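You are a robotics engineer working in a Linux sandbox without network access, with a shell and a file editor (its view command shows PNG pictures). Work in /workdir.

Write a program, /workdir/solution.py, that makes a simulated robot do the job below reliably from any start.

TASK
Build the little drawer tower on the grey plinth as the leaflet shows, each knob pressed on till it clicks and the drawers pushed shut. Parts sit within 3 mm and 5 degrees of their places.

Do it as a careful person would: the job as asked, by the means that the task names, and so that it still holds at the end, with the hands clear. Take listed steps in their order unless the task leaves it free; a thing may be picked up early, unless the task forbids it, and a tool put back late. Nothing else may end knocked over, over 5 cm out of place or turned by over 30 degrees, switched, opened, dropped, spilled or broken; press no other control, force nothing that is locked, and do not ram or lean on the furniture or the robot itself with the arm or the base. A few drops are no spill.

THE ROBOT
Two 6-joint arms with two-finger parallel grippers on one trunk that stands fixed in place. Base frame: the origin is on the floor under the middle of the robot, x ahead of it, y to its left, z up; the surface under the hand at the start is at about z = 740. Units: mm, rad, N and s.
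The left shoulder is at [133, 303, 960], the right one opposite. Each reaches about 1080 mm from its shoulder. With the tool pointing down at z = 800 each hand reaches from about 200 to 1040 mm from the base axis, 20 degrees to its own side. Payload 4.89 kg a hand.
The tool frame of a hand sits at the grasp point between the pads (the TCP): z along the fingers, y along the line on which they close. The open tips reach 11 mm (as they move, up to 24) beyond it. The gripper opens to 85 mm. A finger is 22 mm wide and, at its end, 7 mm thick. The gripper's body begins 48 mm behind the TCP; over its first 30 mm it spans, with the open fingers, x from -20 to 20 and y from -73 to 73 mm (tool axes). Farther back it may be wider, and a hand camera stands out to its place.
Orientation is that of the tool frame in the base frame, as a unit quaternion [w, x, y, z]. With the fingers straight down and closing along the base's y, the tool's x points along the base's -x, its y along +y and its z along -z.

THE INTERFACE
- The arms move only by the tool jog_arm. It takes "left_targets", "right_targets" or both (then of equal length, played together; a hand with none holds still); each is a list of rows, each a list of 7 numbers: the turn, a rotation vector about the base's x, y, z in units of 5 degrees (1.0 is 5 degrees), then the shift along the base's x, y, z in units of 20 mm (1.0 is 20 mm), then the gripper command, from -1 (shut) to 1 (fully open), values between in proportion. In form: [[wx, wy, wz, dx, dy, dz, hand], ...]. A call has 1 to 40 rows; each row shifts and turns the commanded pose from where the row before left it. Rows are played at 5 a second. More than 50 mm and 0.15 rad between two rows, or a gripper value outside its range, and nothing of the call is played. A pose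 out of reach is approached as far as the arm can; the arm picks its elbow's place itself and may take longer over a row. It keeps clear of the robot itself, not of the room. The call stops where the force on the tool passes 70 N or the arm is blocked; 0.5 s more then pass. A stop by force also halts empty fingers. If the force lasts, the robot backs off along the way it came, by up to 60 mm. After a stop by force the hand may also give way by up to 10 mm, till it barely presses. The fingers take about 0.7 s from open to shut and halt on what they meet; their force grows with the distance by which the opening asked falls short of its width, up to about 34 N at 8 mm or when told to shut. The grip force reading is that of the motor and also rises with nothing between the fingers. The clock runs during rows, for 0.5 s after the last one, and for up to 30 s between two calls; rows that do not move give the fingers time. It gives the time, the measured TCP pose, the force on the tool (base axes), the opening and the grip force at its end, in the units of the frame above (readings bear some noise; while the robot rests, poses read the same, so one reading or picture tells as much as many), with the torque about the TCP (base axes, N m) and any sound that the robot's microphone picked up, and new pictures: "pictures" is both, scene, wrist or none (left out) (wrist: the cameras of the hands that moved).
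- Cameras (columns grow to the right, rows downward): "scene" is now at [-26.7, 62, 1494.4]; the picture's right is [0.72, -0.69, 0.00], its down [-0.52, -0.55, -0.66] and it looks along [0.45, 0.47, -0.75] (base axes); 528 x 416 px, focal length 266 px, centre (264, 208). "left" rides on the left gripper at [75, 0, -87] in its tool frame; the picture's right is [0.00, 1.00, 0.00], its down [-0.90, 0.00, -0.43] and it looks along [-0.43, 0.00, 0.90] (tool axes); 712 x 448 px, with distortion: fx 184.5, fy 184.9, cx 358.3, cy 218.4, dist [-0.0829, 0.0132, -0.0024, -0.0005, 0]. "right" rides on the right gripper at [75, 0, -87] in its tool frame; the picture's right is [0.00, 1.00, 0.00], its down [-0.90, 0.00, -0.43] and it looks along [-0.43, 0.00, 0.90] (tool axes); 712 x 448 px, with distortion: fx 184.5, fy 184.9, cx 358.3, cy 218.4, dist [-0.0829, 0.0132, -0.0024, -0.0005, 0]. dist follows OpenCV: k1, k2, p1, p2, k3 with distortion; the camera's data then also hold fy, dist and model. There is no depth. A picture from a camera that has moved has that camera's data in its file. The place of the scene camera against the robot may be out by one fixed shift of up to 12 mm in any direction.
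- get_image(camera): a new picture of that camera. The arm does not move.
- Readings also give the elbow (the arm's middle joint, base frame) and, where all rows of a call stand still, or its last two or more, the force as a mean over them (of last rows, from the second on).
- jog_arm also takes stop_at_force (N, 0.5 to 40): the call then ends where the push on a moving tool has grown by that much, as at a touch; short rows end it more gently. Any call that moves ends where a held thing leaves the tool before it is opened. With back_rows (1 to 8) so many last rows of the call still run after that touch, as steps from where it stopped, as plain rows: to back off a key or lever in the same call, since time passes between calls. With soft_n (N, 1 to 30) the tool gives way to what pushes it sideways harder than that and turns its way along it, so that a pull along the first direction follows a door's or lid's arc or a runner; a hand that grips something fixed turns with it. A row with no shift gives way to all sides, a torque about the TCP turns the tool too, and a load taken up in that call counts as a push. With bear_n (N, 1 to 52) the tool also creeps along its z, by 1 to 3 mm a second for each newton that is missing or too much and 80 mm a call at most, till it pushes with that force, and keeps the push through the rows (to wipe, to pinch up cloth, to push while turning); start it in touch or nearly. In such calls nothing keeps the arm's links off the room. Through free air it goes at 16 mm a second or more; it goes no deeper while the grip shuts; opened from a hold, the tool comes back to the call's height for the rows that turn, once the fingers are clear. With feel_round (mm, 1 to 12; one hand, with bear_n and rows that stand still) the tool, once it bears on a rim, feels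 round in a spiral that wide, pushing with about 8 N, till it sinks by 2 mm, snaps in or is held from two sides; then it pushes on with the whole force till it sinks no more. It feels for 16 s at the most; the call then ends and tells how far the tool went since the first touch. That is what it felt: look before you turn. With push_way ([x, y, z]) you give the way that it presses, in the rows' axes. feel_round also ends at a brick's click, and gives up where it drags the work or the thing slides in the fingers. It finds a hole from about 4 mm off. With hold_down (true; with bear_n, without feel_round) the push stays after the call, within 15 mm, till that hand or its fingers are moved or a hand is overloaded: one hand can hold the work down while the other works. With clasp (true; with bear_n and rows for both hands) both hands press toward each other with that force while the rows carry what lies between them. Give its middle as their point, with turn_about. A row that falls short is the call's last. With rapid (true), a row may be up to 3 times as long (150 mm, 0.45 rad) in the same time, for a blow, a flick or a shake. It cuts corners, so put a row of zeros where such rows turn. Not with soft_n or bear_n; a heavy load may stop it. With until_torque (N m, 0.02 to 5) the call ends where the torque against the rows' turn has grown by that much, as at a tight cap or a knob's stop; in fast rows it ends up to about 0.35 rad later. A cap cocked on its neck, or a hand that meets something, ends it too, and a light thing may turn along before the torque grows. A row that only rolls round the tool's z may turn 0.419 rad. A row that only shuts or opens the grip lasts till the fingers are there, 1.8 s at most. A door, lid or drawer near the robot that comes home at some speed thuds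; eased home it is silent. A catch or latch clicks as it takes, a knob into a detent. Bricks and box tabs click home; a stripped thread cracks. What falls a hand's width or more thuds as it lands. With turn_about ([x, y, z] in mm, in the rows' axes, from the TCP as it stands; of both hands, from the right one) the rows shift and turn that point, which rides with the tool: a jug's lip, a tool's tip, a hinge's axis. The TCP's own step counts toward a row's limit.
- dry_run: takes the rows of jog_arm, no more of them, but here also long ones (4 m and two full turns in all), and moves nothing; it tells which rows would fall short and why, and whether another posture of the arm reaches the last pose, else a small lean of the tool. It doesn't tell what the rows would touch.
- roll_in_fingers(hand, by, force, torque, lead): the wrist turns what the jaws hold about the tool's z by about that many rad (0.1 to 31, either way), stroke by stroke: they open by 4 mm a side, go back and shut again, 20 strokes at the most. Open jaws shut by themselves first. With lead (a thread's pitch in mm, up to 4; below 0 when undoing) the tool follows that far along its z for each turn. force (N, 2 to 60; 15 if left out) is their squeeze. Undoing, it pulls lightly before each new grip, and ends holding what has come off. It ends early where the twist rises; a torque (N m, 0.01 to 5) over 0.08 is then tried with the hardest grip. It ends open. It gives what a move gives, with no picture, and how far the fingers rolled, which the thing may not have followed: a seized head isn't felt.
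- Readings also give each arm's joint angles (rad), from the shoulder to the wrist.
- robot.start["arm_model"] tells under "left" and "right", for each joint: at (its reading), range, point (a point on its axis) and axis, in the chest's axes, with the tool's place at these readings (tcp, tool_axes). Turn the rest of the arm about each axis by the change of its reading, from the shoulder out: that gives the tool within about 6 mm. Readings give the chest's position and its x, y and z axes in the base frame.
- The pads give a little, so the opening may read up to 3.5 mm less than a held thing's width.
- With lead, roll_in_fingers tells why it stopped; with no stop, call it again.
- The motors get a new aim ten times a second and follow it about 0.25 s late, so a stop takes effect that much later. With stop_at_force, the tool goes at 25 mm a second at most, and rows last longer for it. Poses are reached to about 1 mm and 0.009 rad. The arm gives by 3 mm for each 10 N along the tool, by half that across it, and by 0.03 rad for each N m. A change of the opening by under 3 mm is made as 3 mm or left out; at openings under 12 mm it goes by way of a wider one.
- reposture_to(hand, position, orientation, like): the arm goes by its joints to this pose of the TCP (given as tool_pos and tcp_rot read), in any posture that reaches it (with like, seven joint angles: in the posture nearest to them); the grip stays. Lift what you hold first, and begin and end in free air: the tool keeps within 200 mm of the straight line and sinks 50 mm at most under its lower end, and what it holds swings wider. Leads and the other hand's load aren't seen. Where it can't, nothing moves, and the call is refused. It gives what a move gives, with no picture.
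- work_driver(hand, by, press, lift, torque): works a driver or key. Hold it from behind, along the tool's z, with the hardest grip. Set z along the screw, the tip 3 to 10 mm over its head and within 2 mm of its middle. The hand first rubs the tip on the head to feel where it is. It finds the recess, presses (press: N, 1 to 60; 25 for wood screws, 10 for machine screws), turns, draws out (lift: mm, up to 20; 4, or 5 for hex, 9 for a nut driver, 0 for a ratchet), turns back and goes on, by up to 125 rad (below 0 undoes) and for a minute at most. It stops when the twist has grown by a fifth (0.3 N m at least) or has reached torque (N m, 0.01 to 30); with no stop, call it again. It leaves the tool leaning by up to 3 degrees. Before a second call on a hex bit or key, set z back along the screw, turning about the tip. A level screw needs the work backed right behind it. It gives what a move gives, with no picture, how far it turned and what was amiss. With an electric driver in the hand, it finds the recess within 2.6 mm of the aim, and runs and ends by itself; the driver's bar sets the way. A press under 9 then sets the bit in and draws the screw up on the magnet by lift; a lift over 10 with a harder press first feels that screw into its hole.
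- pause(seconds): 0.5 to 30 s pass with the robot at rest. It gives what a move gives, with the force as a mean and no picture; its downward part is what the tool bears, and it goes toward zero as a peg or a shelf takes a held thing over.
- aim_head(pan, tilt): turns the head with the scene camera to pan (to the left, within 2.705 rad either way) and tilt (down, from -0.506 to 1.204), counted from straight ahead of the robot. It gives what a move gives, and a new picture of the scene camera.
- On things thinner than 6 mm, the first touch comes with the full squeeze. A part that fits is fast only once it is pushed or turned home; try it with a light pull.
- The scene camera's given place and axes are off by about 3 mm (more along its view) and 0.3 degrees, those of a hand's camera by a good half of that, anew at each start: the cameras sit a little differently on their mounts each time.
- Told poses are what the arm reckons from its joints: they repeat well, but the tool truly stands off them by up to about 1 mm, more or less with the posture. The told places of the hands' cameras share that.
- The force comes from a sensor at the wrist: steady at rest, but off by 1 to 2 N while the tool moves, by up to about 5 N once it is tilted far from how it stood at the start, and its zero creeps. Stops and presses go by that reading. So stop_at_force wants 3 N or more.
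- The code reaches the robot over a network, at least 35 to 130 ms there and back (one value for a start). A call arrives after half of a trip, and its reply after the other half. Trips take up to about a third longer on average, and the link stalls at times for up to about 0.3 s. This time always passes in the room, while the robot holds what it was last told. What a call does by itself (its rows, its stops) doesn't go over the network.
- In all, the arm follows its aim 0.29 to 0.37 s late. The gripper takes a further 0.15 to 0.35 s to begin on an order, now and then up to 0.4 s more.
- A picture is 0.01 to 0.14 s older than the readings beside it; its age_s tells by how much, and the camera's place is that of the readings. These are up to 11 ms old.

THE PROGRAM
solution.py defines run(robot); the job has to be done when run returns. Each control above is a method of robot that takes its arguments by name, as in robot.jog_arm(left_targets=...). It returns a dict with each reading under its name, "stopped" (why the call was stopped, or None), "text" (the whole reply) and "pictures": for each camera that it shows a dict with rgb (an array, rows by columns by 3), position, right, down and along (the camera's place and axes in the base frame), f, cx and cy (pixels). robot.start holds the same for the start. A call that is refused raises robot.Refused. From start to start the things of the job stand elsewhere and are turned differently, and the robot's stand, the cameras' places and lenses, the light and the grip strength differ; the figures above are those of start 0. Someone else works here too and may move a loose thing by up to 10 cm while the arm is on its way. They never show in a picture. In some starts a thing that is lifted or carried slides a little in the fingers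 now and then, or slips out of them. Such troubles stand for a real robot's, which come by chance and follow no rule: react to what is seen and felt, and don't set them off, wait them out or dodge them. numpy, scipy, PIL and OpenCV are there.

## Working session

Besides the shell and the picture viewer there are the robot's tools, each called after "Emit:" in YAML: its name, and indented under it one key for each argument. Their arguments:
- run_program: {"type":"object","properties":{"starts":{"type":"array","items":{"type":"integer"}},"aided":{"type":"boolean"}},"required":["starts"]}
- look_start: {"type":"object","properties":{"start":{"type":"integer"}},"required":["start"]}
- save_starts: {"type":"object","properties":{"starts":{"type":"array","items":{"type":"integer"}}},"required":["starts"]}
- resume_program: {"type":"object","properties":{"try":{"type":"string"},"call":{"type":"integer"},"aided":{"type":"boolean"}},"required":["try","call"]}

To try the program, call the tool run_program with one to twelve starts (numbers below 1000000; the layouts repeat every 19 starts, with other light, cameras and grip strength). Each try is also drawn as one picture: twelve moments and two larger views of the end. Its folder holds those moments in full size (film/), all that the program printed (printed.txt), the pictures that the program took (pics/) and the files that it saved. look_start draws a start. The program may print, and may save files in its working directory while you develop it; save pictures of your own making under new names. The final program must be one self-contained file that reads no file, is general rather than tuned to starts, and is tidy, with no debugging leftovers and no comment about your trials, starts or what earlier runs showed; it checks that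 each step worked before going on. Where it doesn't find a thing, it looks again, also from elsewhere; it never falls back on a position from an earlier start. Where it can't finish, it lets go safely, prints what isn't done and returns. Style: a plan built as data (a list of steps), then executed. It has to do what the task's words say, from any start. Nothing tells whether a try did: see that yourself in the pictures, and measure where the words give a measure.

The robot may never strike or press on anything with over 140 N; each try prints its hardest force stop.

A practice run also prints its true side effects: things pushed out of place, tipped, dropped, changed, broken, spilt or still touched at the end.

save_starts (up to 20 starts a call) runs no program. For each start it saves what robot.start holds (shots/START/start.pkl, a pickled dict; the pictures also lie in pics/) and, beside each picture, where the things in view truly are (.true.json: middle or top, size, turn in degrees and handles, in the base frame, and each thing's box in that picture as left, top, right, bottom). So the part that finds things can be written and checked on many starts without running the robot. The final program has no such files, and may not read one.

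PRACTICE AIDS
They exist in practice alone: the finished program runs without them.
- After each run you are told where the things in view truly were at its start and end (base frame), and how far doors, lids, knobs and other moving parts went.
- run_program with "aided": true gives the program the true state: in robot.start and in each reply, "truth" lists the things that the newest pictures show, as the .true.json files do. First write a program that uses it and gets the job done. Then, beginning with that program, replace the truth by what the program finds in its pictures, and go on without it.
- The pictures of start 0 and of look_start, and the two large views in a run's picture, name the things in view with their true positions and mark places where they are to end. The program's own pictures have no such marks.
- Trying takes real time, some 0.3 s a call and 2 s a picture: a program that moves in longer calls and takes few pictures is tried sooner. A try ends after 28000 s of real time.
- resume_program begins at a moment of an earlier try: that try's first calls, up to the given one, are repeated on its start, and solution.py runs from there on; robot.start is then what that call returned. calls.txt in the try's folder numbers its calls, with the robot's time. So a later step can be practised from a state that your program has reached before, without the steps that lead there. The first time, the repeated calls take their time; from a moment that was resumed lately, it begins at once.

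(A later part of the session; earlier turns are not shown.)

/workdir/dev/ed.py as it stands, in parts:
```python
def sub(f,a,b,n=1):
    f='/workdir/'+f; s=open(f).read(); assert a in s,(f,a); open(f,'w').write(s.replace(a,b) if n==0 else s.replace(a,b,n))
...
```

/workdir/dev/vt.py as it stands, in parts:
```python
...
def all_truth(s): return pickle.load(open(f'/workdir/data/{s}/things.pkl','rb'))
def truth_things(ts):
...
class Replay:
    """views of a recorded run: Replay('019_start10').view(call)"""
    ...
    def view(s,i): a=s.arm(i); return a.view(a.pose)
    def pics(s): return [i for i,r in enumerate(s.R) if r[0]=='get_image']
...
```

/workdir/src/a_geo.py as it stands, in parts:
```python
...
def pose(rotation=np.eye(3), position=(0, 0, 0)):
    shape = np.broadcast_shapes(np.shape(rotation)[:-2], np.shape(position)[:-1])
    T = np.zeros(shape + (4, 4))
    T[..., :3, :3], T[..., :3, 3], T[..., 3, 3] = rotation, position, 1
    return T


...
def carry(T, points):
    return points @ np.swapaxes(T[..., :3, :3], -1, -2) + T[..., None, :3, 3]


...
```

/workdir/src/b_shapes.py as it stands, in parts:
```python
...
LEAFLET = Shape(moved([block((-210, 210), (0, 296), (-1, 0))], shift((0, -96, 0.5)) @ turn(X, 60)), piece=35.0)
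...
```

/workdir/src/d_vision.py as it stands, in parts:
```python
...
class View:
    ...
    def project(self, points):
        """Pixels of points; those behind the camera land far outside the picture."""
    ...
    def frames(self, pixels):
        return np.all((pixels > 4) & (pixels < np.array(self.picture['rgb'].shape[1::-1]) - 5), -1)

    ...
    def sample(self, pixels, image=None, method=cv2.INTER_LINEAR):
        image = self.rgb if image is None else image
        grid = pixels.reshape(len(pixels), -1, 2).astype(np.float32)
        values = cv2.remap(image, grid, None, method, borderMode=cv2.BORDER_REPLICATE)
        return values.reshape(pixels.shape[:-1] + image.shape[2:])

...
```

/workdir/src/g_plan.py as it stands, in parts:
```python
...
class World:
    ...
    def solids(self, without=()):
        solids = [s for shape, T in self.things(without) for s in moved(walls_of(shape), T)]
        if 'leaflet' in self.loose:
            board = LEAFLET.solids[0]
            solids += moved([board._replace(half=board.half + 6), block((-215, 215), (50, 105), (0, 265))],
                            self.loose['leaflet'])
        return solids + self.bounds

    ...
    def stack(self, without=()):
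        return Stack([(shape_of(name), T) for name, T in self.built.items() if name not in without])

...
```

```bash
cd /workdir && cat dev/dbg.py dev/mk.py dev/t5.py dev/replay.py dev/rp.py dev/ed.py && cat dev/vt.py && ls runs && cat runs/020_start13/log.txt | head -150
```

```text
# ---- development only
import pickle as _pickle, time as _time
_TRUTH, _CALLS = {}, []
_LOG = open('log.txt', 'w')
def log(*a): print(*a, file=_LOG, flush=True)
def call_no(): return _CALLS[0].n
def show(T):
    return '(' + ' '.join(f'{v:.1f}' for v in T[:3, 3]) + '|' + ' '.join(f'{v:.1f}' for v in np.degrees(Rotation.from_matrix(T[:3, :3]).as_rotvec())) + ')'
def true_error(name, T):
    key = {'plinth': 'grey plinth', 'top': 'tower top'}.get(name, 'tower frame' if name.startswith('frame ') and 'tray' not in name else 'drawer knob' if 'knob' in name else name)
    ts = [t for t in _TRUTH.get('now', []) if t['name'].endswith(key)]
    if not ts: return ''
    c = centre_of(kind_of(name).shape, T)
    t = min(ts, key=lambda t: np.linalg.norm(c - t['centre']))
    return f"[true off {np.round(c - t['centre'], 1)} yaw {(bearing(T[:3, 0]) - t.get('yaw', 0) + 180) % 360 - 180:.1f}]"
class _Recorder:
    def __init__(self, robot):
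        self.robot, self.start, self.Refused, self.n = robot, robot.start, robot.Refused, 0
        self.file = open('replies.pkl', 'wb'); self.keep('start', {}, robot.start)
    def keep(self, name, kw, reply):
        _pickle.dump((name, kw, dict(reply)), self.file); self.file.flush()
        if reply.get('truth'):
            new = reply['truth']; names = {t['name'] for t in new}
            _TRUTH['now'] = new + [t for t in _TRUTH.get('now', []) if t['name'] not in names or 'knob' in t['name'] or 'frame' in t['name']][:60]
    def __getattr__(self, name):
        def call(**kw):
            reply = getattr(self.robot, name)(**kw); self.n += 1; self.keep(name, kw, reply)
            extra = [l for l in reply['text'].split('\n') if not l.startswith(('clock', 'left_', 'right_', 'chest', 'head pan', 'left joints', 'right joints', 'left picture', 'right picture', 'stopped in'))] if name != 'get_image' else []
            if extra or reply.get('stopped'): log(f'      #{self.n}', (reply.get('stopped') or '').replace('the force on the tool changed by as much as was asked; the commanded pose now lies on the row', 'force')[:150 if 'as was asked' not in (reply.get('stopped') or '') else 40], '|', ' / '.join(extra)[:250])
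            return reply
        return call
_run = run
def run(robot):
    t = _time.process_time(); r = _Recorder(robot); _CALLS.append(r)
    try: _run(r)
    finally: log('calls', r.n, 'cpu', round(_time.process_time() - t))
import glob,sys,re
src=''.join(open(f).read() for f in sorted(glob.glob('/workdir/src/*.py')))
if 'final' in sys.argv: src=''.join(l for l in src.splitlines(True) if '#DBG' not in l)
else: src+=open('/workdir/dev/dbg.py').read()
open('/workdir/solution.py','w').write(src); compile(src,'s','exec'); print(len(src.splitlines()),'lines')
exec(open('/workdir/dev/vt.py').read())
for s in eval(sys.argv[1]):
    t0=time.time(); w=true_world(s); plan=make_plan(w); FAILS.clear()
    site=choose_site(w,plan)
    d,a=apart(site,w.tower); t1=time.time(); o=[]
    for st in plan:
        if st.action!='push shut':
            g=w.homing(st,site); ways=w.ways(st.part,*g)
            if not ways:
                y=w.stopover(st.part,*g)
                o.append(f'{st.part[:2]} STOP '+(f'{y.cost:.1f} {y.side} o{y.grips.opening} {y.goal[:2,3].round()}' if y else 'NONE'))
                if y: w.loose[st.part]=y.goal; ways=w.ways(st.part,*g)
            if st.action=='press on': ways=w.with_hold(ways)
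            o.append(f'{st.part[:2]}{ways[0].side[0].upper()}{ways[0].cost:.1f}' if ways else 'XXX')
        w.tower=site; w.build(st.part,st.level)
    print(s,f'{t1-t0:.0f}+{time.time()-t1:.0f}s',f"cost {DBG['least']:.1f} move {d:.0f}/{min(a,180-a):.0f} front",round(bearing(-site[:3,1])),' '.join(o),flush=True)
"""replay.py RUN : runs the current source against the recorded replies of a try (valid while it makes the same calls)"""
import sys, resource, time
exec(open('/workdir/dev/vt.py').read())
def log(*a): print(*a, f'   <{time.process_time():.0f}s {resource.getrusage(0).ru_maxrss//1024}MB>', flush=True)
class End(BaseException): pass
class Fake:
    class Refused(Exception): pass
    def __init__(s, run): s.R = replies(run); s.start = s.R[0][2]; s.n = 0
    def __getattr__(s, name):
        def call(**kw):
            s.n += 1
            if s.n >= len(s.R) or s.R[s.n][0] != name: raise End(f'call {s.n} {name}')
            return s.R[s.n][2]
        return call
def call_no(): return fake.n
if __name__ == '__main__':
    fake = Fake(sys.argv[1])
    try: run(fake)
    except End as e: log('END', e)
import pickle,sys,glob
def replies(run):
    f=open(f'/workdir/runs/{run}/replies.pkl','rb'); out=[]
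    while True:
        try: out.append(pickle.load(f))
        except EOFError: return out
def sub(f,a,b,n=1):
    f='/workdir/'+f; s=open(f).read(); assert a in s,(f,a); open(f,'w').write(s.replace(a,b) if n==0 else s.replace(a,b,n))
def between_(f,a,b,new):
    f='/workdir/'+f; s=open(f).read(); i=s.index(a); j=s.index(b,i) if b else len(s); open(f,'w').write(s[:i]+new+s[j:])
import sys,pickle,json,glob,os,time
sys.path.insert(0,'/workdir/dev')
for f in sorted(glob.glob('/workdir/src/*.py')): exec(compile(open(f).read(),f,'exec'))
def log(*a): pass
def show(T): return '(' + ' '.join(f'{v:.1f}' for v in T[:3, 3]) + '|' + ' '.join(f'{v:.1f}' for v in np.degrees(Rotation.from_matrix(T[:3, :3]).as_rotvec())) + ')'
def call_no(): return 0
def true_error(*a): return ''
def truth_pose(t):
    n=t['name']; c=np.array(t['centre'],float); R=turn(Z,t.get('yaw',0))
    if 'plinth' in n: return 'plinth',PLINTH,shift([*c[:2],t['foot_top_z'][0]])@R
    if n=='tower frame': return 'frame',FRAME,shift([*c[:2],t['foot_top_z'][0]])@R
    if n=='tower top': return 'top',TOP,shift([*c[:2],t['foot_top_z'][0]])@R
    if 'little' in n: return n.split()[1],DRAWER,shift([*c[:2],t['foot_top_z'][0]])@R@turn(X,-90)@shift([0,-112,-20.5])
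    if 'knob' in n: return 'knob',KNOB,shift([*c[:2],t['foot_top_z'][0]])@R
    return None
def q2T(p,q): return pose(Rotation.from_quat([q[1],q[2],q[3],q[0]]).as_matrix(),p)
def load(d,n,slip=np.eye(4)):
    r=pickle.load(open(f'/workdir/{d}/{n}.pkl','rb')); T=pose(r['R'],r['p']); v=View(r['pic'],T,slip@inverse(T)@camera_pose(r['pic']),r['width']); v.rec=r; return v
def start_view(s,side,slip=np.eye(4)):
    d=pickle.load(open(f'/workdir/shots/{s}/start.pkl','rb'))
    T=q2T(d[side+'_tool_pos'],d[side+'_tcp_rot']); return View(d['pictures'][side],T,slip@inverse(T)@camera_pose(d['pictures'][side]),d[side+'_gripper_width'])
def overlay(v,items,box=None,sc=3,others=None,label=''):
    if box is None:
        px=np.vstack([v.project(carry(T,s.corners)) for s,T in items]); c=np.clip((px.min(0)+px.max(0))/2,[110,80],[600,368]).astype(int); box=(c[0]-110,c[1]-80,c[0]+110,c[1]+80)
    im=cv2.resize(v.rgb[box[1]:box[3],box[0]:box[2],::-1].clip(0,255).astype(np.uint8),None,fx=sc,fy=sc,interpolation=cv2.INTER_CUBIC)
    for k,(s,T) in enumerate(items):
        p,a,sh,_=v.edges(s,T,[o for j,o in enumerate(items) if j!=k] if others is None else others)
        for u in (v.project(p[sh])-box[:2]+0.5)*sc-0.5: cv2.circle(im,(int(u[0]*16),int(u[1]*16)),12,[(0,0,255),(0,255,0),(255,0,0),(0,255,255)][k%4],-1,cv2.LINE_AA,4)
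    cv2.putText(im,str(label),(5,22),0,.7,(0,0,255),2)
    return im
def tile(ims,cols,out='/workdir/pics/a.png'):
    ims=list(ims)
    while len(ims)%cols: ims.append(ims[0]*0)
    cv2.imwrite(out,np.vstack([np.hstack(ims[i:i+cols]) for i in range(0,len(ims),cols)]))
np.set_printoptions(precision=2,suppress=True,linewidth=170)
def tune(score,d,steps,passes=3):
    d=dict(d); best=score(d)
    for p in range(passes):
        for k in steps:
            h=steps[k]/(1+p*0.5)
            for _ in range(4):
                a,b=score({**d,k:d[k]-h}),score({**d,k:d[k]+h})
                if max(a,b)<=best:
                    x=d[k]+0.5*h*(a-b)/min(a-2*best+b,-1e-9); s=score({**d,k:x})
                    if s>best: d[k],best=x,s
                    break
                d[k],best=(d[k]-h,a) if a>b else (d[k]+h,b)
        print({k:round(float(v),2) for k,v in d.items()},round(best,4),flush=True)
    return d
_slips={}
def slips(s):
    if s not in _slips:
        out={}
        for side in('left','right'):
            v=start_view(s,side); f=fit(v.pads,v.tool,[v],2.5,0.1,axes=v.tool[:3,:3]); out[side]=inverse(f.pose)@v.tool
        _slips[s]=out
    return _slips[s]
def dview(s,n):
    p=f'/workdir/data/{s}/{n}.pkl'
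    if not os.path.exists(p): return None
    side=pickle.load(open(p,'rb'))['side']; return load(f'data/{s}',n,slips(s)[side])
def dthings(s): return [x for x in map(truth_pose,pickle.load(open(f'/workdir/data/{s}/things.pkl','rb'))) if x]
def resting(shape,R):
    c=carry(R,shape.corners); return shift([-c[:,0].mean(),-c[:,1].mean(),-c[:,2].min()])@R
def all_truth(s): return pickle.load(open(f'/workdir/data/{s}/things.pkl','rb'))
def truth_things(ts):
    out={};n={'frame':0,'knob':0}
    for t in ts:
        x=truth_pose(t); name=t['name']
        if x:
            k=x[0]
            if k in n: n[k]+=1; k=f'{k} {n[k]}'
            if x[1] is DRAWER: k+=' drawer'
            out[k]=x[2]
        elif name in('frame tray','drawer tray','leaflet'): out[name]=shift([*t['centre'][:2],740])@turn(Z,t['yaw'])
    return out
def err(name,T,truth):
    s=kind_of(name); best=None
    for n,P in truth.items():
        if kind_of(n) is s:
            for a in np.arange(0,360,s.period or 2):
                d=np.linalg.norm(centre_of(s.shape,T)-centre_of(s.shape,P)); an=apart(T,P@turn(Z,a))[1]
                if best is None or d+an*.01<best[0]+best[1]*.01: best=(d,an)
    return best or (999,999)
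def true_world(s):
    w=World(); w.loose=truth_things(all_truth(s)); w.fence(); w.tower=w.loose.pop('plinth'); w.built['plinth']=np.eye(4); return w
from rp import replies
class Replay:
    """views of a recorded run: Replay('019_start10').view(call)"""
    def __init__(s,run):
        s.R=replies(run); st=s.R[0][2]
        class Rb: start=st
        s.arms={k:Arm(Rb,k) for k in SIDES}
    def arm(s,i):
        side=s.R[i][1]['camera']; a=s.arms[side]; j=i
        while s.R[j][0]=='get_image': j-=1
        a.note(s.R[j][2]); a.picture=s.R[i][2]['pictures'][side]; return a
    def view(s,i): a=s.arm(i); return a.view(a.pose)
    def pics(s): return [i for i,r in enumerate(s.R) if r[0]=='get_image']
    def truth(s,i): return s.R[i][2].get('truth')
def parse(t):
    a,b=t.strip('()').split('|'); return pose(Rotation.from_rotvec(np.radians(np.array(b.split(),float))).as_matrix(),np.array(a.split(),float))
002_start1
003_start1
004_start1
005_start1
006_start1
007_start1
008_start1
009_start1
010_start1
011_start1
012_start0
012_start1
012_start2
012_start3
012_start4
012_start5
012_start6
012_start7
012_start8
012_start9
013_start10
013_start11
013_start12
013_start13
013_start14
013_start15
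013_start16
013_start17
013_start18
013_start7
013_start8
014_start10
015_start10
016_start10
017_start10
018_start10
019_start10
019_start17
020_start0
020_start1
020_start12
020_start13
020_start17
020_start2
020_start3
020_start7
021_start13
   found teal drawer 0.68 [ 803. -139.  801.]
   found pink drawer 0.65 [655. -14. 807.]
   found purple drawer 0.64 [591.  42. 807.]
   found drawer tray 0.6 [628. -48. 745.]
   found frame tray 0.56 [999. 267. 746.]
   found plinth 0.69 [815.  70. 748.]
   found leaflet 0.71 [1075. -228.  872.]
   found teal drawer 0.65 [ 803. -139.  800.]
   found pink drawer 0.63 [654. -15. 805.]
   found knob 1 0.56 [ 517. -156.  747.]
   found knob 2 0.54 [ 567. -201.  748.]
   found knob 3 0.52 [532. -46. 751.]
   found purple drawer 0.45 [591.  42. 804.]
   found plinth 0.73 [814.  70. 747.]
   found frame 1 0.76 [891. 266. 771.]
   found frame 2 0.73 [1000.  160.  772.]
   found frame 3 0.72 [997. 375. 772.]
   found top 0.72 [1105.  269.  759.]
   teal drawer [true off [0.1 0.5 0.9] yaw -0.6]
   pink drawer [true off [-0.2  0.4  1.6] yaw -0.0]
   purple drawer [true off [ 0.6 -0.2  1.3] yaw 0.1]
   drawer tray [true off [ 1.3 -2.8  0.4] yaw -179.9]
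   frame tray [true off [ 1.4 -0.7  0.5] yaw 179.7]
   leaflet 
   knob 1 [true off [ 0.2 -0.2 -0.7] yaw -88.0]
   knob 2 [true off [ 0.1  0.2 -0.5] yaw 91.9]
   knob 3 [true off [ 0.8 -0.2 -0.7] yaw -48.0]
   frame 1 [true off [ 0.8 -0.6  1.4] yaw -0.3]
   frame 2 [true off [0.5 0.3 1.8] yaw -0.3]
   frame 3 [true off [-0.2 -0.3  1.8] yaw -0.4]
   top [true off [ 0.3 -0.4  1.6] yaw 179.6]
site (0.0 0.0 0.0|-0.0 0.0 156.0) {'sites': np.int64(418), 'least': np.float64(4.835239704260866), 'parts': [('pink drawer', 0.5), ('teal drawer', 0.5), ('purple drawer', 0.8), ('pink drawer', 0.2), ('frame 1', 0.1), ('frame 2', 0.0), ('frame 3', 0.0), ('top', 0.0), ('purple drawer', 0.3), ('teal drawer', 0.2), ('knob 1', 0.5), ('knob 2', 0.5), ('knob 3', 0.4)]}
STEP stack frame 1 0 # 31
  take frame 1 left 0.13 grip (50.2 0.4 45.9|127.3 -127.3 0.0) # 31
   sharpen frame 1 0.81 99 change (0.4 -0.2 -0.4|0.2 -0.0 -0.1) [true off [ 0.3 -0.7  1. ] yaw -0.3]
   width 2.7 at (-0.1 0.1 0.4|0.2 -0.0 0.0)
   in hand frame 1 0.65 [0.65, 0.65] 84 off (-0.0 -0.4 0.1|-0.0 0.0 -0.0) w 2.7
   vantage -0.27 [  0. -55.   0.] -20 # 39
   in hand frame 1 0.67 [0.67, 0.67] 84 off (-0.0 -0.3 0.0|0.0 0.0 0.0) w 2.7
   tower 0.80 35 change (-1.4 -0.6 -0.1|0.0 0.0 -0.1) [0.1  0.13 0.24] [true off [-0.1 -0.7 -0.6] yaw -0.4]
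   in hand frame 1 0.67 [0.67, 0.67] 84 off (-0.0 -0.4 0.1|-0.0 -0.0 -0.0) w 2.7
   hover (-0.2 -0.4 9.9|0.2 0.1 -0.0)
      #46 stopped in row 7 (left hand): force's li | 
   seated (0.0 -0.3 1.1|-0.4 0.0 -0.0) [0.2 0.7 0.9]
   tower 0.79 115 change (0.3 -1.1 1.0|-0.1 -0.1 0.7) [0.09 0.08 0.18] [true off [-0.9 -0.4  0.4] yaw 179.4]
   check frame 1 0.81 98 (-0.0 0.1 -0.1|-0.3 -0.0 -0.0) [0.11 0.08 0.23]
STEP stack frame 2 1 # 50
  take frame 2 left 0.19 grip (50.2 -5.9 47.9|-119.3 119.3 15.7) # 50
   sharpen frame 2 0.78 103 change (0.6 -0.1 -0.9|-0.1 -0.0 0.1) [true off [ 0.1 -0.   1. ] yaw -0.2]
      #54 stopped in row 5 (left hand): force's li | 
SETBACK 55 the fingers met something on their way to the frame 2
  take frame 2 left 0.19 grip (50.2 -5.9 47.9|-119.3 119.3 15.7) # 55
   sharpen frame 2 0.35 107 change (-16.8 -8.4 0.0|-0.0 0.1 0.1) [true off [ 5.8 17.8  1. ] yaw -0.0]
SETBACK 57 the frame 2 is not where it was
   found frame 2 0.78 [987. 195. 771.]
  refound frame 2 (987.0 195.2 744.5|0.0 -0.0 -134.1) [true off [ 0.  -0.8  1. ] yaw -0.1]
  take frame 2 left 0.11 grip (50.2 -5.9 47.9|-119.3 119.3 15.7) # 63
   sharpen frame 2 0.79 102 change (0.5 0.2 0.1|0.1 -0.0 0.0) [true off [-0.2 -1.3  1.2] yaw -0.1]
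   width 2.7 at (0.3 -0.1 0.0|-0.1 -0.2 0.2)
   in hand frame 2 0.67 [0.66, 0.66] 91 off (0.0 -0.4 -0.3|0.1 -0.0 0.0) w 2.7
   vantage -0.45 [-55.  55.   0.] 0 # 70
   in hand frame 2 0.68 [0.68, 0.67] 91 off (0.0 -0.5 -0.2|0.1 0.0 -0.0) w 2.7
   tower 0.64 84 change (-0.5 1.0 0.1|0.1 0.0 -0.2) [0.07 0.07 0.18] [true off [ 0.2 -0.9  0.4] yaw 179.2]
   in hand frame 2 0.69 [0.69, 0.68] 91 off (-0.0 -0.4 -0.2|0.0 -0.1 -0.0) w 2.7
   hover (0.4 0.8 9.9|0.4 0.2 -0.0)
      #77 stopped in row 7 (left hand): force's li | 
   seated (-0.2 0.3 0.1|0.1 0.3 0.0) [ 0.6 -0.5  1.3]
   tower 0.72 151 change (0.2 0.2 0.0|0.1 -0.0 0.3) [0.11 0.07 0.16] [true off [ 0.1 -1.2  0.5] yaw 179.6]
   check frame 2 0.76 102 (0.0 -0.1 -0.0|-0.0 -0.0 -0.1) [0.13 0.08 0.21]
STEP stack frame 3 2 # 80
  take frame 3 left 0.07 grip (50.2 -5.9 47.9|-119.3 119.3 15.7) # 80
   sharpen frame 3 0.72 103 change (-0.2 0.4 -0.4|0.2 0.2 0.1) [true off [ 0.  -0.4  1.3] yaw -0.3]
   width 2.7 at (0.3 0.1 -0.0|-0.2 -0.1 -0.4)
   in hand frame 3 0.63 [0.62, 0.62] 91 off (0.0 -0.6 -0.0|-0.0 -0.0 0.0) w 2.7
   vantage -0.45 [-55.  55.   0.] 0 # 87
   in hand frame 3 0.68 [0.68, 0.67] 91 off (-0.0 -0.4 -0.1|-0.1 -0.0 0.0) w 2.7
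   tower 0.63 75 change (-0.1 0.4 -0.1|-0.1 0.0 -0.3) [0.09 0.09 0.18] [true off [ 0.4 -1.4  0.4] yaw 179.3]
   in hand frame 3 0.69 [0.69, 0.69] 91 off (-0.0 -0.5 -0.1|-0.1 -0.1 0.0) w 2.7
   hover (-0.3 0.1 10.1|-0.1 -0.0 -0.2)
      #94 stopped in row 8 (left hand): force's li | 
   seated (-0.3 -0.2 -0.4|0.1 0.0 -0.0) [ 0.9 -1.1  0. ]
   tower 0.75 178 change (0.1 -0.5 -0.0|0.0 -0.1 0.2) [0.1  0.07 0.16] [true off [ 0.1 -1.1  0.4] yaw 179.4]
   check frame 3 0.78 106 (-0.0 0.1 -0.0|0.0 -0.1 -0.1) [0.12 0.08 0.19]
STEP stack top 3 # 97
  take top left 0.66 grip (-62.5 42.1 41.5|110.4 110.4 -29.6) # 97
   sharpen top 0.71 86 change (-0.0 -0.4 -0.8|-0.1 -0.4 -0.2) [true off [ 0.5 -0.8  0.8] yaw 179.5]
   width 2.7 at (0.3 0.7 0.2|0.1 -0.0 0.1)
   in hand top 0.67 [0.68, 0.68] 72 off (-0.0 0.0 -0.4|0.0 0.1 0.0) w 2.7
   vantage -0.47 [-55.  55.  -0.] 0 # 104
   in hand top 0.66 [0.66, 0.66] 72 off (-0.0 -0.3 -0.7|-0.1 0.1 0.1) w 2.7
   tower 0.61 171 change (-0.4 -0.1 0.1|-0.2 0.2 -0.0) [0.07 0.06 0.12] [true off [ 0.3 -0.8  0.5] yaw 179.4]
   in hand top 0.66 [0.66, 0.66] 72 off (-0.0 -0.3 -0.9|-0.0 0.1 0.1) w 2.7
   hover (-0.3 -0.2 9.9|0.3 0.1 -0.1)
      #111 stopped in row 8 (left hand): force's li | 
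   seated (-0.1 -0.2 -1.2|-0.0 -0.1 0.1) [ 1.4 -1.4 -0.3]
   tower 0.68 204 change (0.1 0.2 -0.3|0.3 0.1 0.0) [0.14 0.09 0.16] [true off [ 0.3 -1.   0.2] yaw 179.4]
   check top 0.65 91 (0.0 0.2 -0.1|-0.0 -0.2 -0.1) [0.26 0.2  0.24]
STEP slide in pink drawer 0 # 114
  take pink drawer right 0.98 grip (46.9 25.9 42.3|-110.4 110.4 29.6) # 115
   sharpen pink drawer 0.62 75 change (0.1 0.8 -2.0|-0.0 -0.1 0.2) [true off [-1.6  1.8  0.8] yaw 0.1]
SETBACK 120 the right hand did not arrive
  take pink drawer right 0.99 grip (46.9 25.9 42.3|-110.4 110.4 29.6) # 120
SETBACK 122 the right hand did not arrive
  take pink drawer right 0.99 grip (46.9 25.9 42.3|-110.4 110.4 29.6) # 122
   sharpen pink drawer 0.59 72 change (-0.0 0.2 0.4|-0.0 0.2 0.1) [true off [-1.2  1.6  0.6] yaw -0.1]
   width 2.7 at (-0.5 -0.0 -0.3|-0.1 0.1 -0.1)
   in hand pink drawer 0.57 [0.58, 0.58] 56 off (-0.1 -0.5 0.8|-0.0 -0.0 -0.0) w 2.7
   vantage -0.24 [-55.  -0.  45.] 20 # 129
   in hand pink drawer 0.57 [0.63, 0.63] 57 off (0.0 0.1 0.4|0.5 0.0 0.0) w 2.7
   tower 0.66 59 change (-0.5 0.8 -0.9|0.0 -0.1 0.1) [0.41 0.63 0.4 ] [true off [ 1.2 -1.4 -0.7] yaw 179.5]
   in hand pink drawer 0.55 [0.6, 0.6] 56 off (0.1 -0.5 1.0|0.1 0.0 0.0) w 2.7
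   ready (0.1 -120.3 1.2|0.2 0.0 -0.0)
      #136 stopped in row 18 (right hand): force's  | 
   in 3.2 (0.4 -53.0 0.9|0.2 0.0 -0.0) [ 0.8 -0.5 -0.1]
   tower 0.69 72 change (0.5 -1.1 1.0|-0.0 0.0 0.5) [0.28 0.16 0.2 ] [true off [-0.9  0.2  0.4] yaw 180.0]
   check pink drawer 0.64 52 (-0.1 -2.9 0.2|-0.3 -0.1 -0.2) [0.3  0.2  0.34]
STEP push shut pink drawer 0 # 139
   pushed 1.1 [-1.7  3.3 -0.3]
   vantage -0.62 [55. 55. 45.] 0 # 143
   tower 0.69 109 change (-0.8 2.3 0.0|0.2 0.1 0.5) [0.21 0.07 0.12] [true off [ 0.1 -0.   0.4] yaw -179.5]
   check pink drawer 0.67 34 (-0.5 -0.5 0.4|0.1 0.2 -0.1) [0.42 0.23 0.38]
STEP slide in purple drawer 2 # 145
  take purple drawer right 1.15 grip (46.9 25.9 42.3|-110.4 110.4 29.6) # 145
   sharpen purple drawer 0.62 74 change (-0.6 0.4 -1.3|-0.3 0.2 -0.1) [true off [-0.3  1.2  0.8] yaw -0.1]
   width 2.7 at (0.3 -0.8 0.6|0.0 0.0 -0.1)
   in hand purple drawer 0.62 [0.63, 0.62] 56 off (-0.0 -0.4 0.3|0.0 -0.0 0.0) w 2.7
   vantage -0.59 [  0. 110.  90.] 0 # 153
   in hand purple drawer 0.54 [0.6, 0.6] 56 off (-0.0 -0.2 0.4|-0.1 0.0 -0.0) w 2.7
   tower 0.62 170 change (0.3 -0.8 1.1|-0.1 0.0 -0.2) [0.16 0.09 0.25] [true off [-0.6  0.4  1.4] yaw -179.8]
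   SLID 0.48 0.62 (0.2 0.0 0.6|-0.0 1.9 0.0)
   in hand purple drawer 0.62 [0.62, 0.61] 56 off (-0.0 -0.0 0.0|0.0 0.0 -0.0) w 2.7
   ready (-0.4 -119.3 1.3|-0.0 -0.0 -0.2)
   in 0.8 (0.4 -51.0 0.9|0.1 -0.0 0.4) [ 0.6  0.6 -0.8]
   tower 0.59 130 change (0.4 0.1 -1.5|-0.2 -0.1 -0.0) [0.24 0.17 0.18] [true off [-0.9  0.  -0. ] yaw -179.8]
   check purple drawer 0.69 52 (0.8 -0.9 0.1|1.4 -0.3 0.0) [0.32 0.21 0.31]
STEP push shut purple drawer 2 # 163
   pushed 1.6 [-1.5  3.   0.2]
   vantage -0.76 [ 55. 110.  45.] 0 # 168
   tower 0.61 254 change (-0.1 0.2 -0.5|-0.4 -0.1 0.0) [0.07 0.04 0.07] [true off [-0.6 -0.1 -0.6] yaw -179.8]
   check purple drawer 0.75 34 (1.0 -2.1 0.8|-0.5 0.1 -0.1) [0.35 0.12 0.38]
STEP slide in teal drawer 1 # 170
  take teal drawer left 0.77 grip (-46.9 25.9 42.3|-110.4 -110.4 -29.6) # 172
   sharpen teal drawer 0.67 80 change (-0.3 -0.2 -14.3|0.1 0.8 -0.7) [true off [-0.4 -0.9  1.1] yaw -1.4]
   width 2.7 at (0.1 0.4 0.3|-0.3 0.2 0.1)
   in hand teal drawer 0.55 [0.52, 0.52] 62 off (0.0 -0.3 -1.5|0.1 -0.0 0.0) w 2.7
   vantage -0.81 [0. 0. 0.] -20 # 180
   in hand teal drawer 0.65 [0.65, 0.65] 62 off (-0.1 -0.3 -2.7|-0.1 -0.0 0.1) w 2.7
   tower 0.64 137 change (0.0 2.1 0.7|0.4 0.1 -0.5) [0.07 0.13 0.19] [true off [ 0.6 -1.7  0.2] yaw 179.8]
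   in hand teal drawer 0.56 [0.59, 0.59] 62 off (-0.1 -0.2 -2.6|-0.1 -0.1 0.1) w 2.7
   ready (-0.2 -119.3 1.4|0.1 0.2 0.1)
```

View /workdir/start0/pics/000_scene.png

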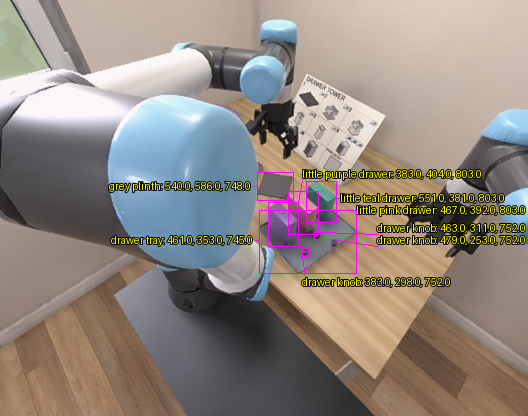

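```bash
cd /workdir && ls pics data/0 | head -80; ls -la runs/021_start13 runs/021_start13/pics | head -40
```

```text
data/0:
c0.pkl
c1.pkl
c3.pkl
calls.txt
film
film.png
pics
printed.txt
s0.pkl
s1.pkl
s2.pkl
s3.pkl
s4.pkl
scene.pkl
solution.py
things.pkl

pics:
a.png
all_left_0.png
all_left_12.png
all_right_0.png
all_right_12.png
all_scene_0.png
all_scene_12.png
b.png
c.png
runs/021_start13:
total 8428
drwxr-xr-x  4 agent agent    4096 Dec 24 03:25 .
drwxr-xr-x 49 agent agent    4096 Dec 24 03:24 ..
-rw-r--r--  1 agent agent     358 Jan  1  1970 calls.txt
drwxr-xr-x  2 agent agent    4096 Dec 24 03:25 film
-rw-r--r--  1 agent agent 1065378 Jan  1  1970 film.png
-rw-r--r--  1 agent agent      15 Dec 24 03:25 log.txt
drwxr-xr-x  2 agent agent    4096 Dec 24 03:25 pics
-rw-r--r--  1 agent agent       0 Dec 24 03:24 printed.txt
-rw-r--r--  1 agent agent 7438575 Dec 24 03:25 replies.pkl
-rw-r--r--  1 agent agent   93632 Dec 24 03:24 solution.py

runs/021_start13/pics:
total 3568
drwxr-xr-x 2 agent agent   4096 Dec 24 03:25 .
drwxr-xr-x 4 agent agent   4096 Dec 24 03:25 ..
-rw-r--r-- 1 agent agent    275 Jan  1  1970 000_left.json
-rw-r--r-- 1 agent agent 495824 Jan  1  1970 000_left.png
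-rw-r--r-- 1 agent agent    276 Jan  1  1970 000_right.json
-rw-r--r-- 1 agent agent 451634 Jan  1  1970 000_right.png
-rw-r--r-- 1 agent agent    191 Jan  1  1970 000_scene.json
-rw-r--r-- 1 agent agent 315871 Jan  1  1970 000_scene.png
-rw-r--r-- 1 agent agent    275 Jan  1  1970 010_right.json
-rw-r--r-- 1 agent agent 463266 Jan  1  1970 010_right.png
-rw-r--r-- 1 agent agent    275 Jan  1  1970 014_right.json
-rw-r--r-- 1 agent agent 467814 Jan  1  1970 014_right.png
-rw-r--r-- 1 agent agent    275 Jan  1  1970 017_right.json
-rw-r--r-- 1 agent agent 465156 Jan  1  1970 017_right.png
-rw-r--r-- 1 agent agent    275 Jan  1  1970 021_right.json
-rw-r--r-- 1 agent agent 465494 Jan  1  1970 021_right.png
-rw-r--r-- 1 agent agent    275 Jan  1  1970 024_right.json
-rw-r--r-- 1 agent agent 465714 Jan  1  1970 024_right.png
```

```bash
cd /workdir && cat > dev/t14.py <<'E'
exec(open('/workdir/dev/vt.py').read())
best=[]
for run in ['020_start13','020_start0','020_start17','020_start12']:
    R=Replay(run); s=int(run.split('start')[1])
    L=truth_things(all_truth(s))['leaflet']; board=L@LEAFLET.solids[0].pose
    g=np.stack(np.meshgrid(np.linspace(-210,210,1260),np.linspace(148,-148,888),[0.5],indexing='xy'),-1)[:,:,0]
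    P=carry(board,g)
    for i in R.pics():
        v=R.view(i); px=v.project(P[::40,::40])
        if v.frames(px).mean()>0.97:
            area=cv2.contourArea(np.float32([px[0,0],px[0,-1],px[-1,-1],px[-1,0]]))
            best.append((area,run,i,v.sample(v.project(P),method=cv2.INTER_CUBIC)))
            best=sorted(best,key=lambda b:-b[0])[:2]
print([b[:3] for b in best])
cv2.imwrite('pics/a.png',best[0][3][...,::-1].clip(0,255))
E
python dev/t14.py; ls -la pics/b.png pics/c.png
```

```text
-rw-r--r-- 1 agent agent 1804968 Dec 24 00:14 pics/b.png
-rw-r--r-- 1 agent agent 1356668 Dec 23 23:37 pics/c.pngTraceback (most recent call last):
  File "/workdir/dev/t14.py", line 1, in <module>
    exec(open('/workdir/dev/vt.py').read())
    ~~~~^^^^^^^^^^^^^^^^^^^^^^^^^^^^^^^^^^^
  File "<string>", line 3, in <module>
  File "/workdir/src/g_plan.py", line 72, in <module>
    placed(pointings([(45, (-1.5, 0, 1.2), 2)], PINCH, 5.6), aim(-Y, np.array([Z, -Z]), (0, 0, 20.4)))],
                                                             ~~~^^^^^^^^^^^^^^^^^^^^^^^^^^^^^^^^^^^^^
  File "/workdir/src/a_geo.py", line 55, in aim
    return pose(np.stack([x, np.cross(z, x), z], -1), position)
                ~~~~~~~~^^^^^^^^^^^^^^^^^^^^^^^^^^^^
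    raise ValueError('all input arrays must have the same shape')
ValueError: all input arrays must have the same shape
```

View /workdir/pics/a.png

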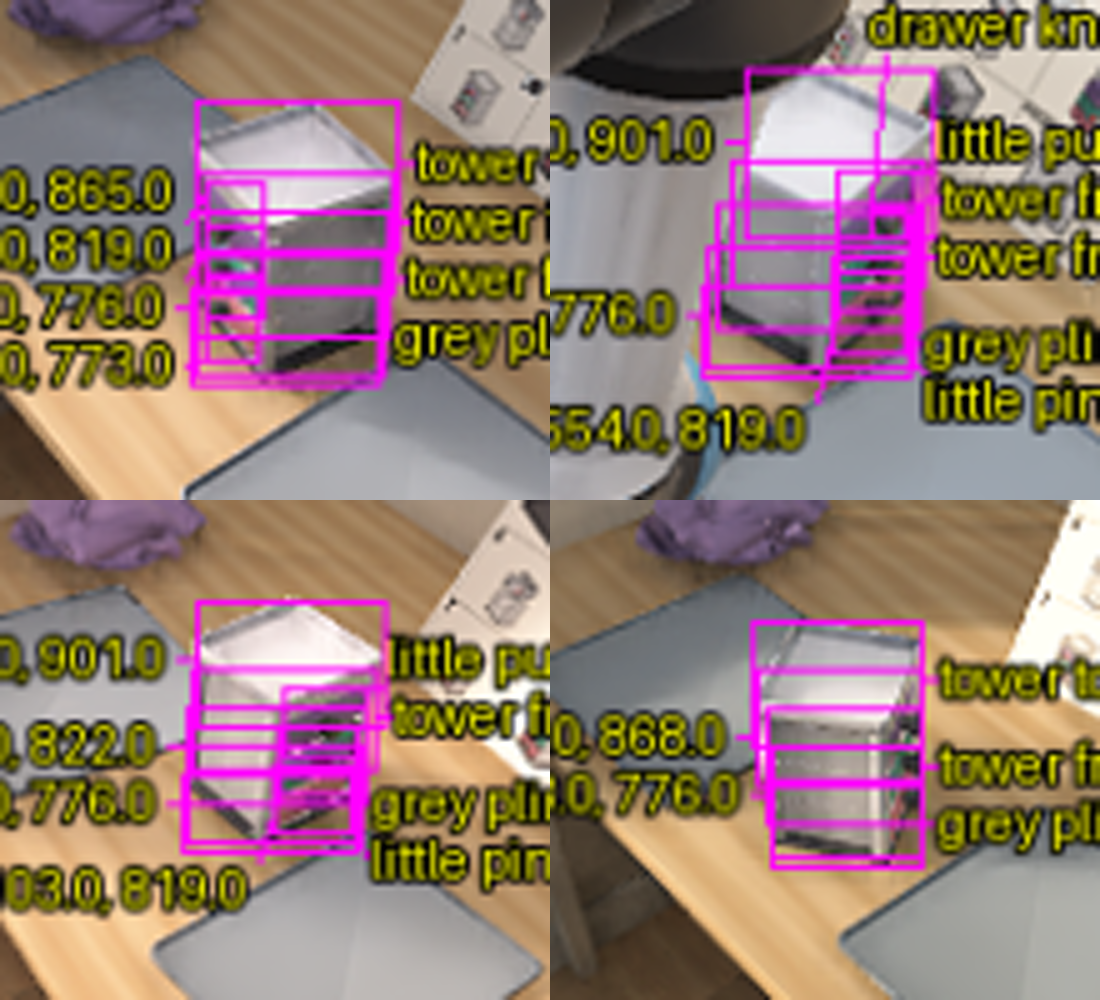

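```bash
cd /workdir/dev && python - <<'E'
from ed import *
sub('src/a_geo.py',"return pose(np.stack([x, np.cross(z, x), z], -1), position)","return pose(np.stack(np.broadcast_arrays(x, np.cross(z, x), z), -1), position)")
E
cd .. && python dev/t14.py
```

```text
[(59255.832869415055, '020_start12', 14), (45073.630671698134, '020_start13', 59)][ WARN:0@5.972] global loadsave.cpp:1063 imwrite_ Unsupported depth image for selected encoder is fallbacked to CV_8U.
```

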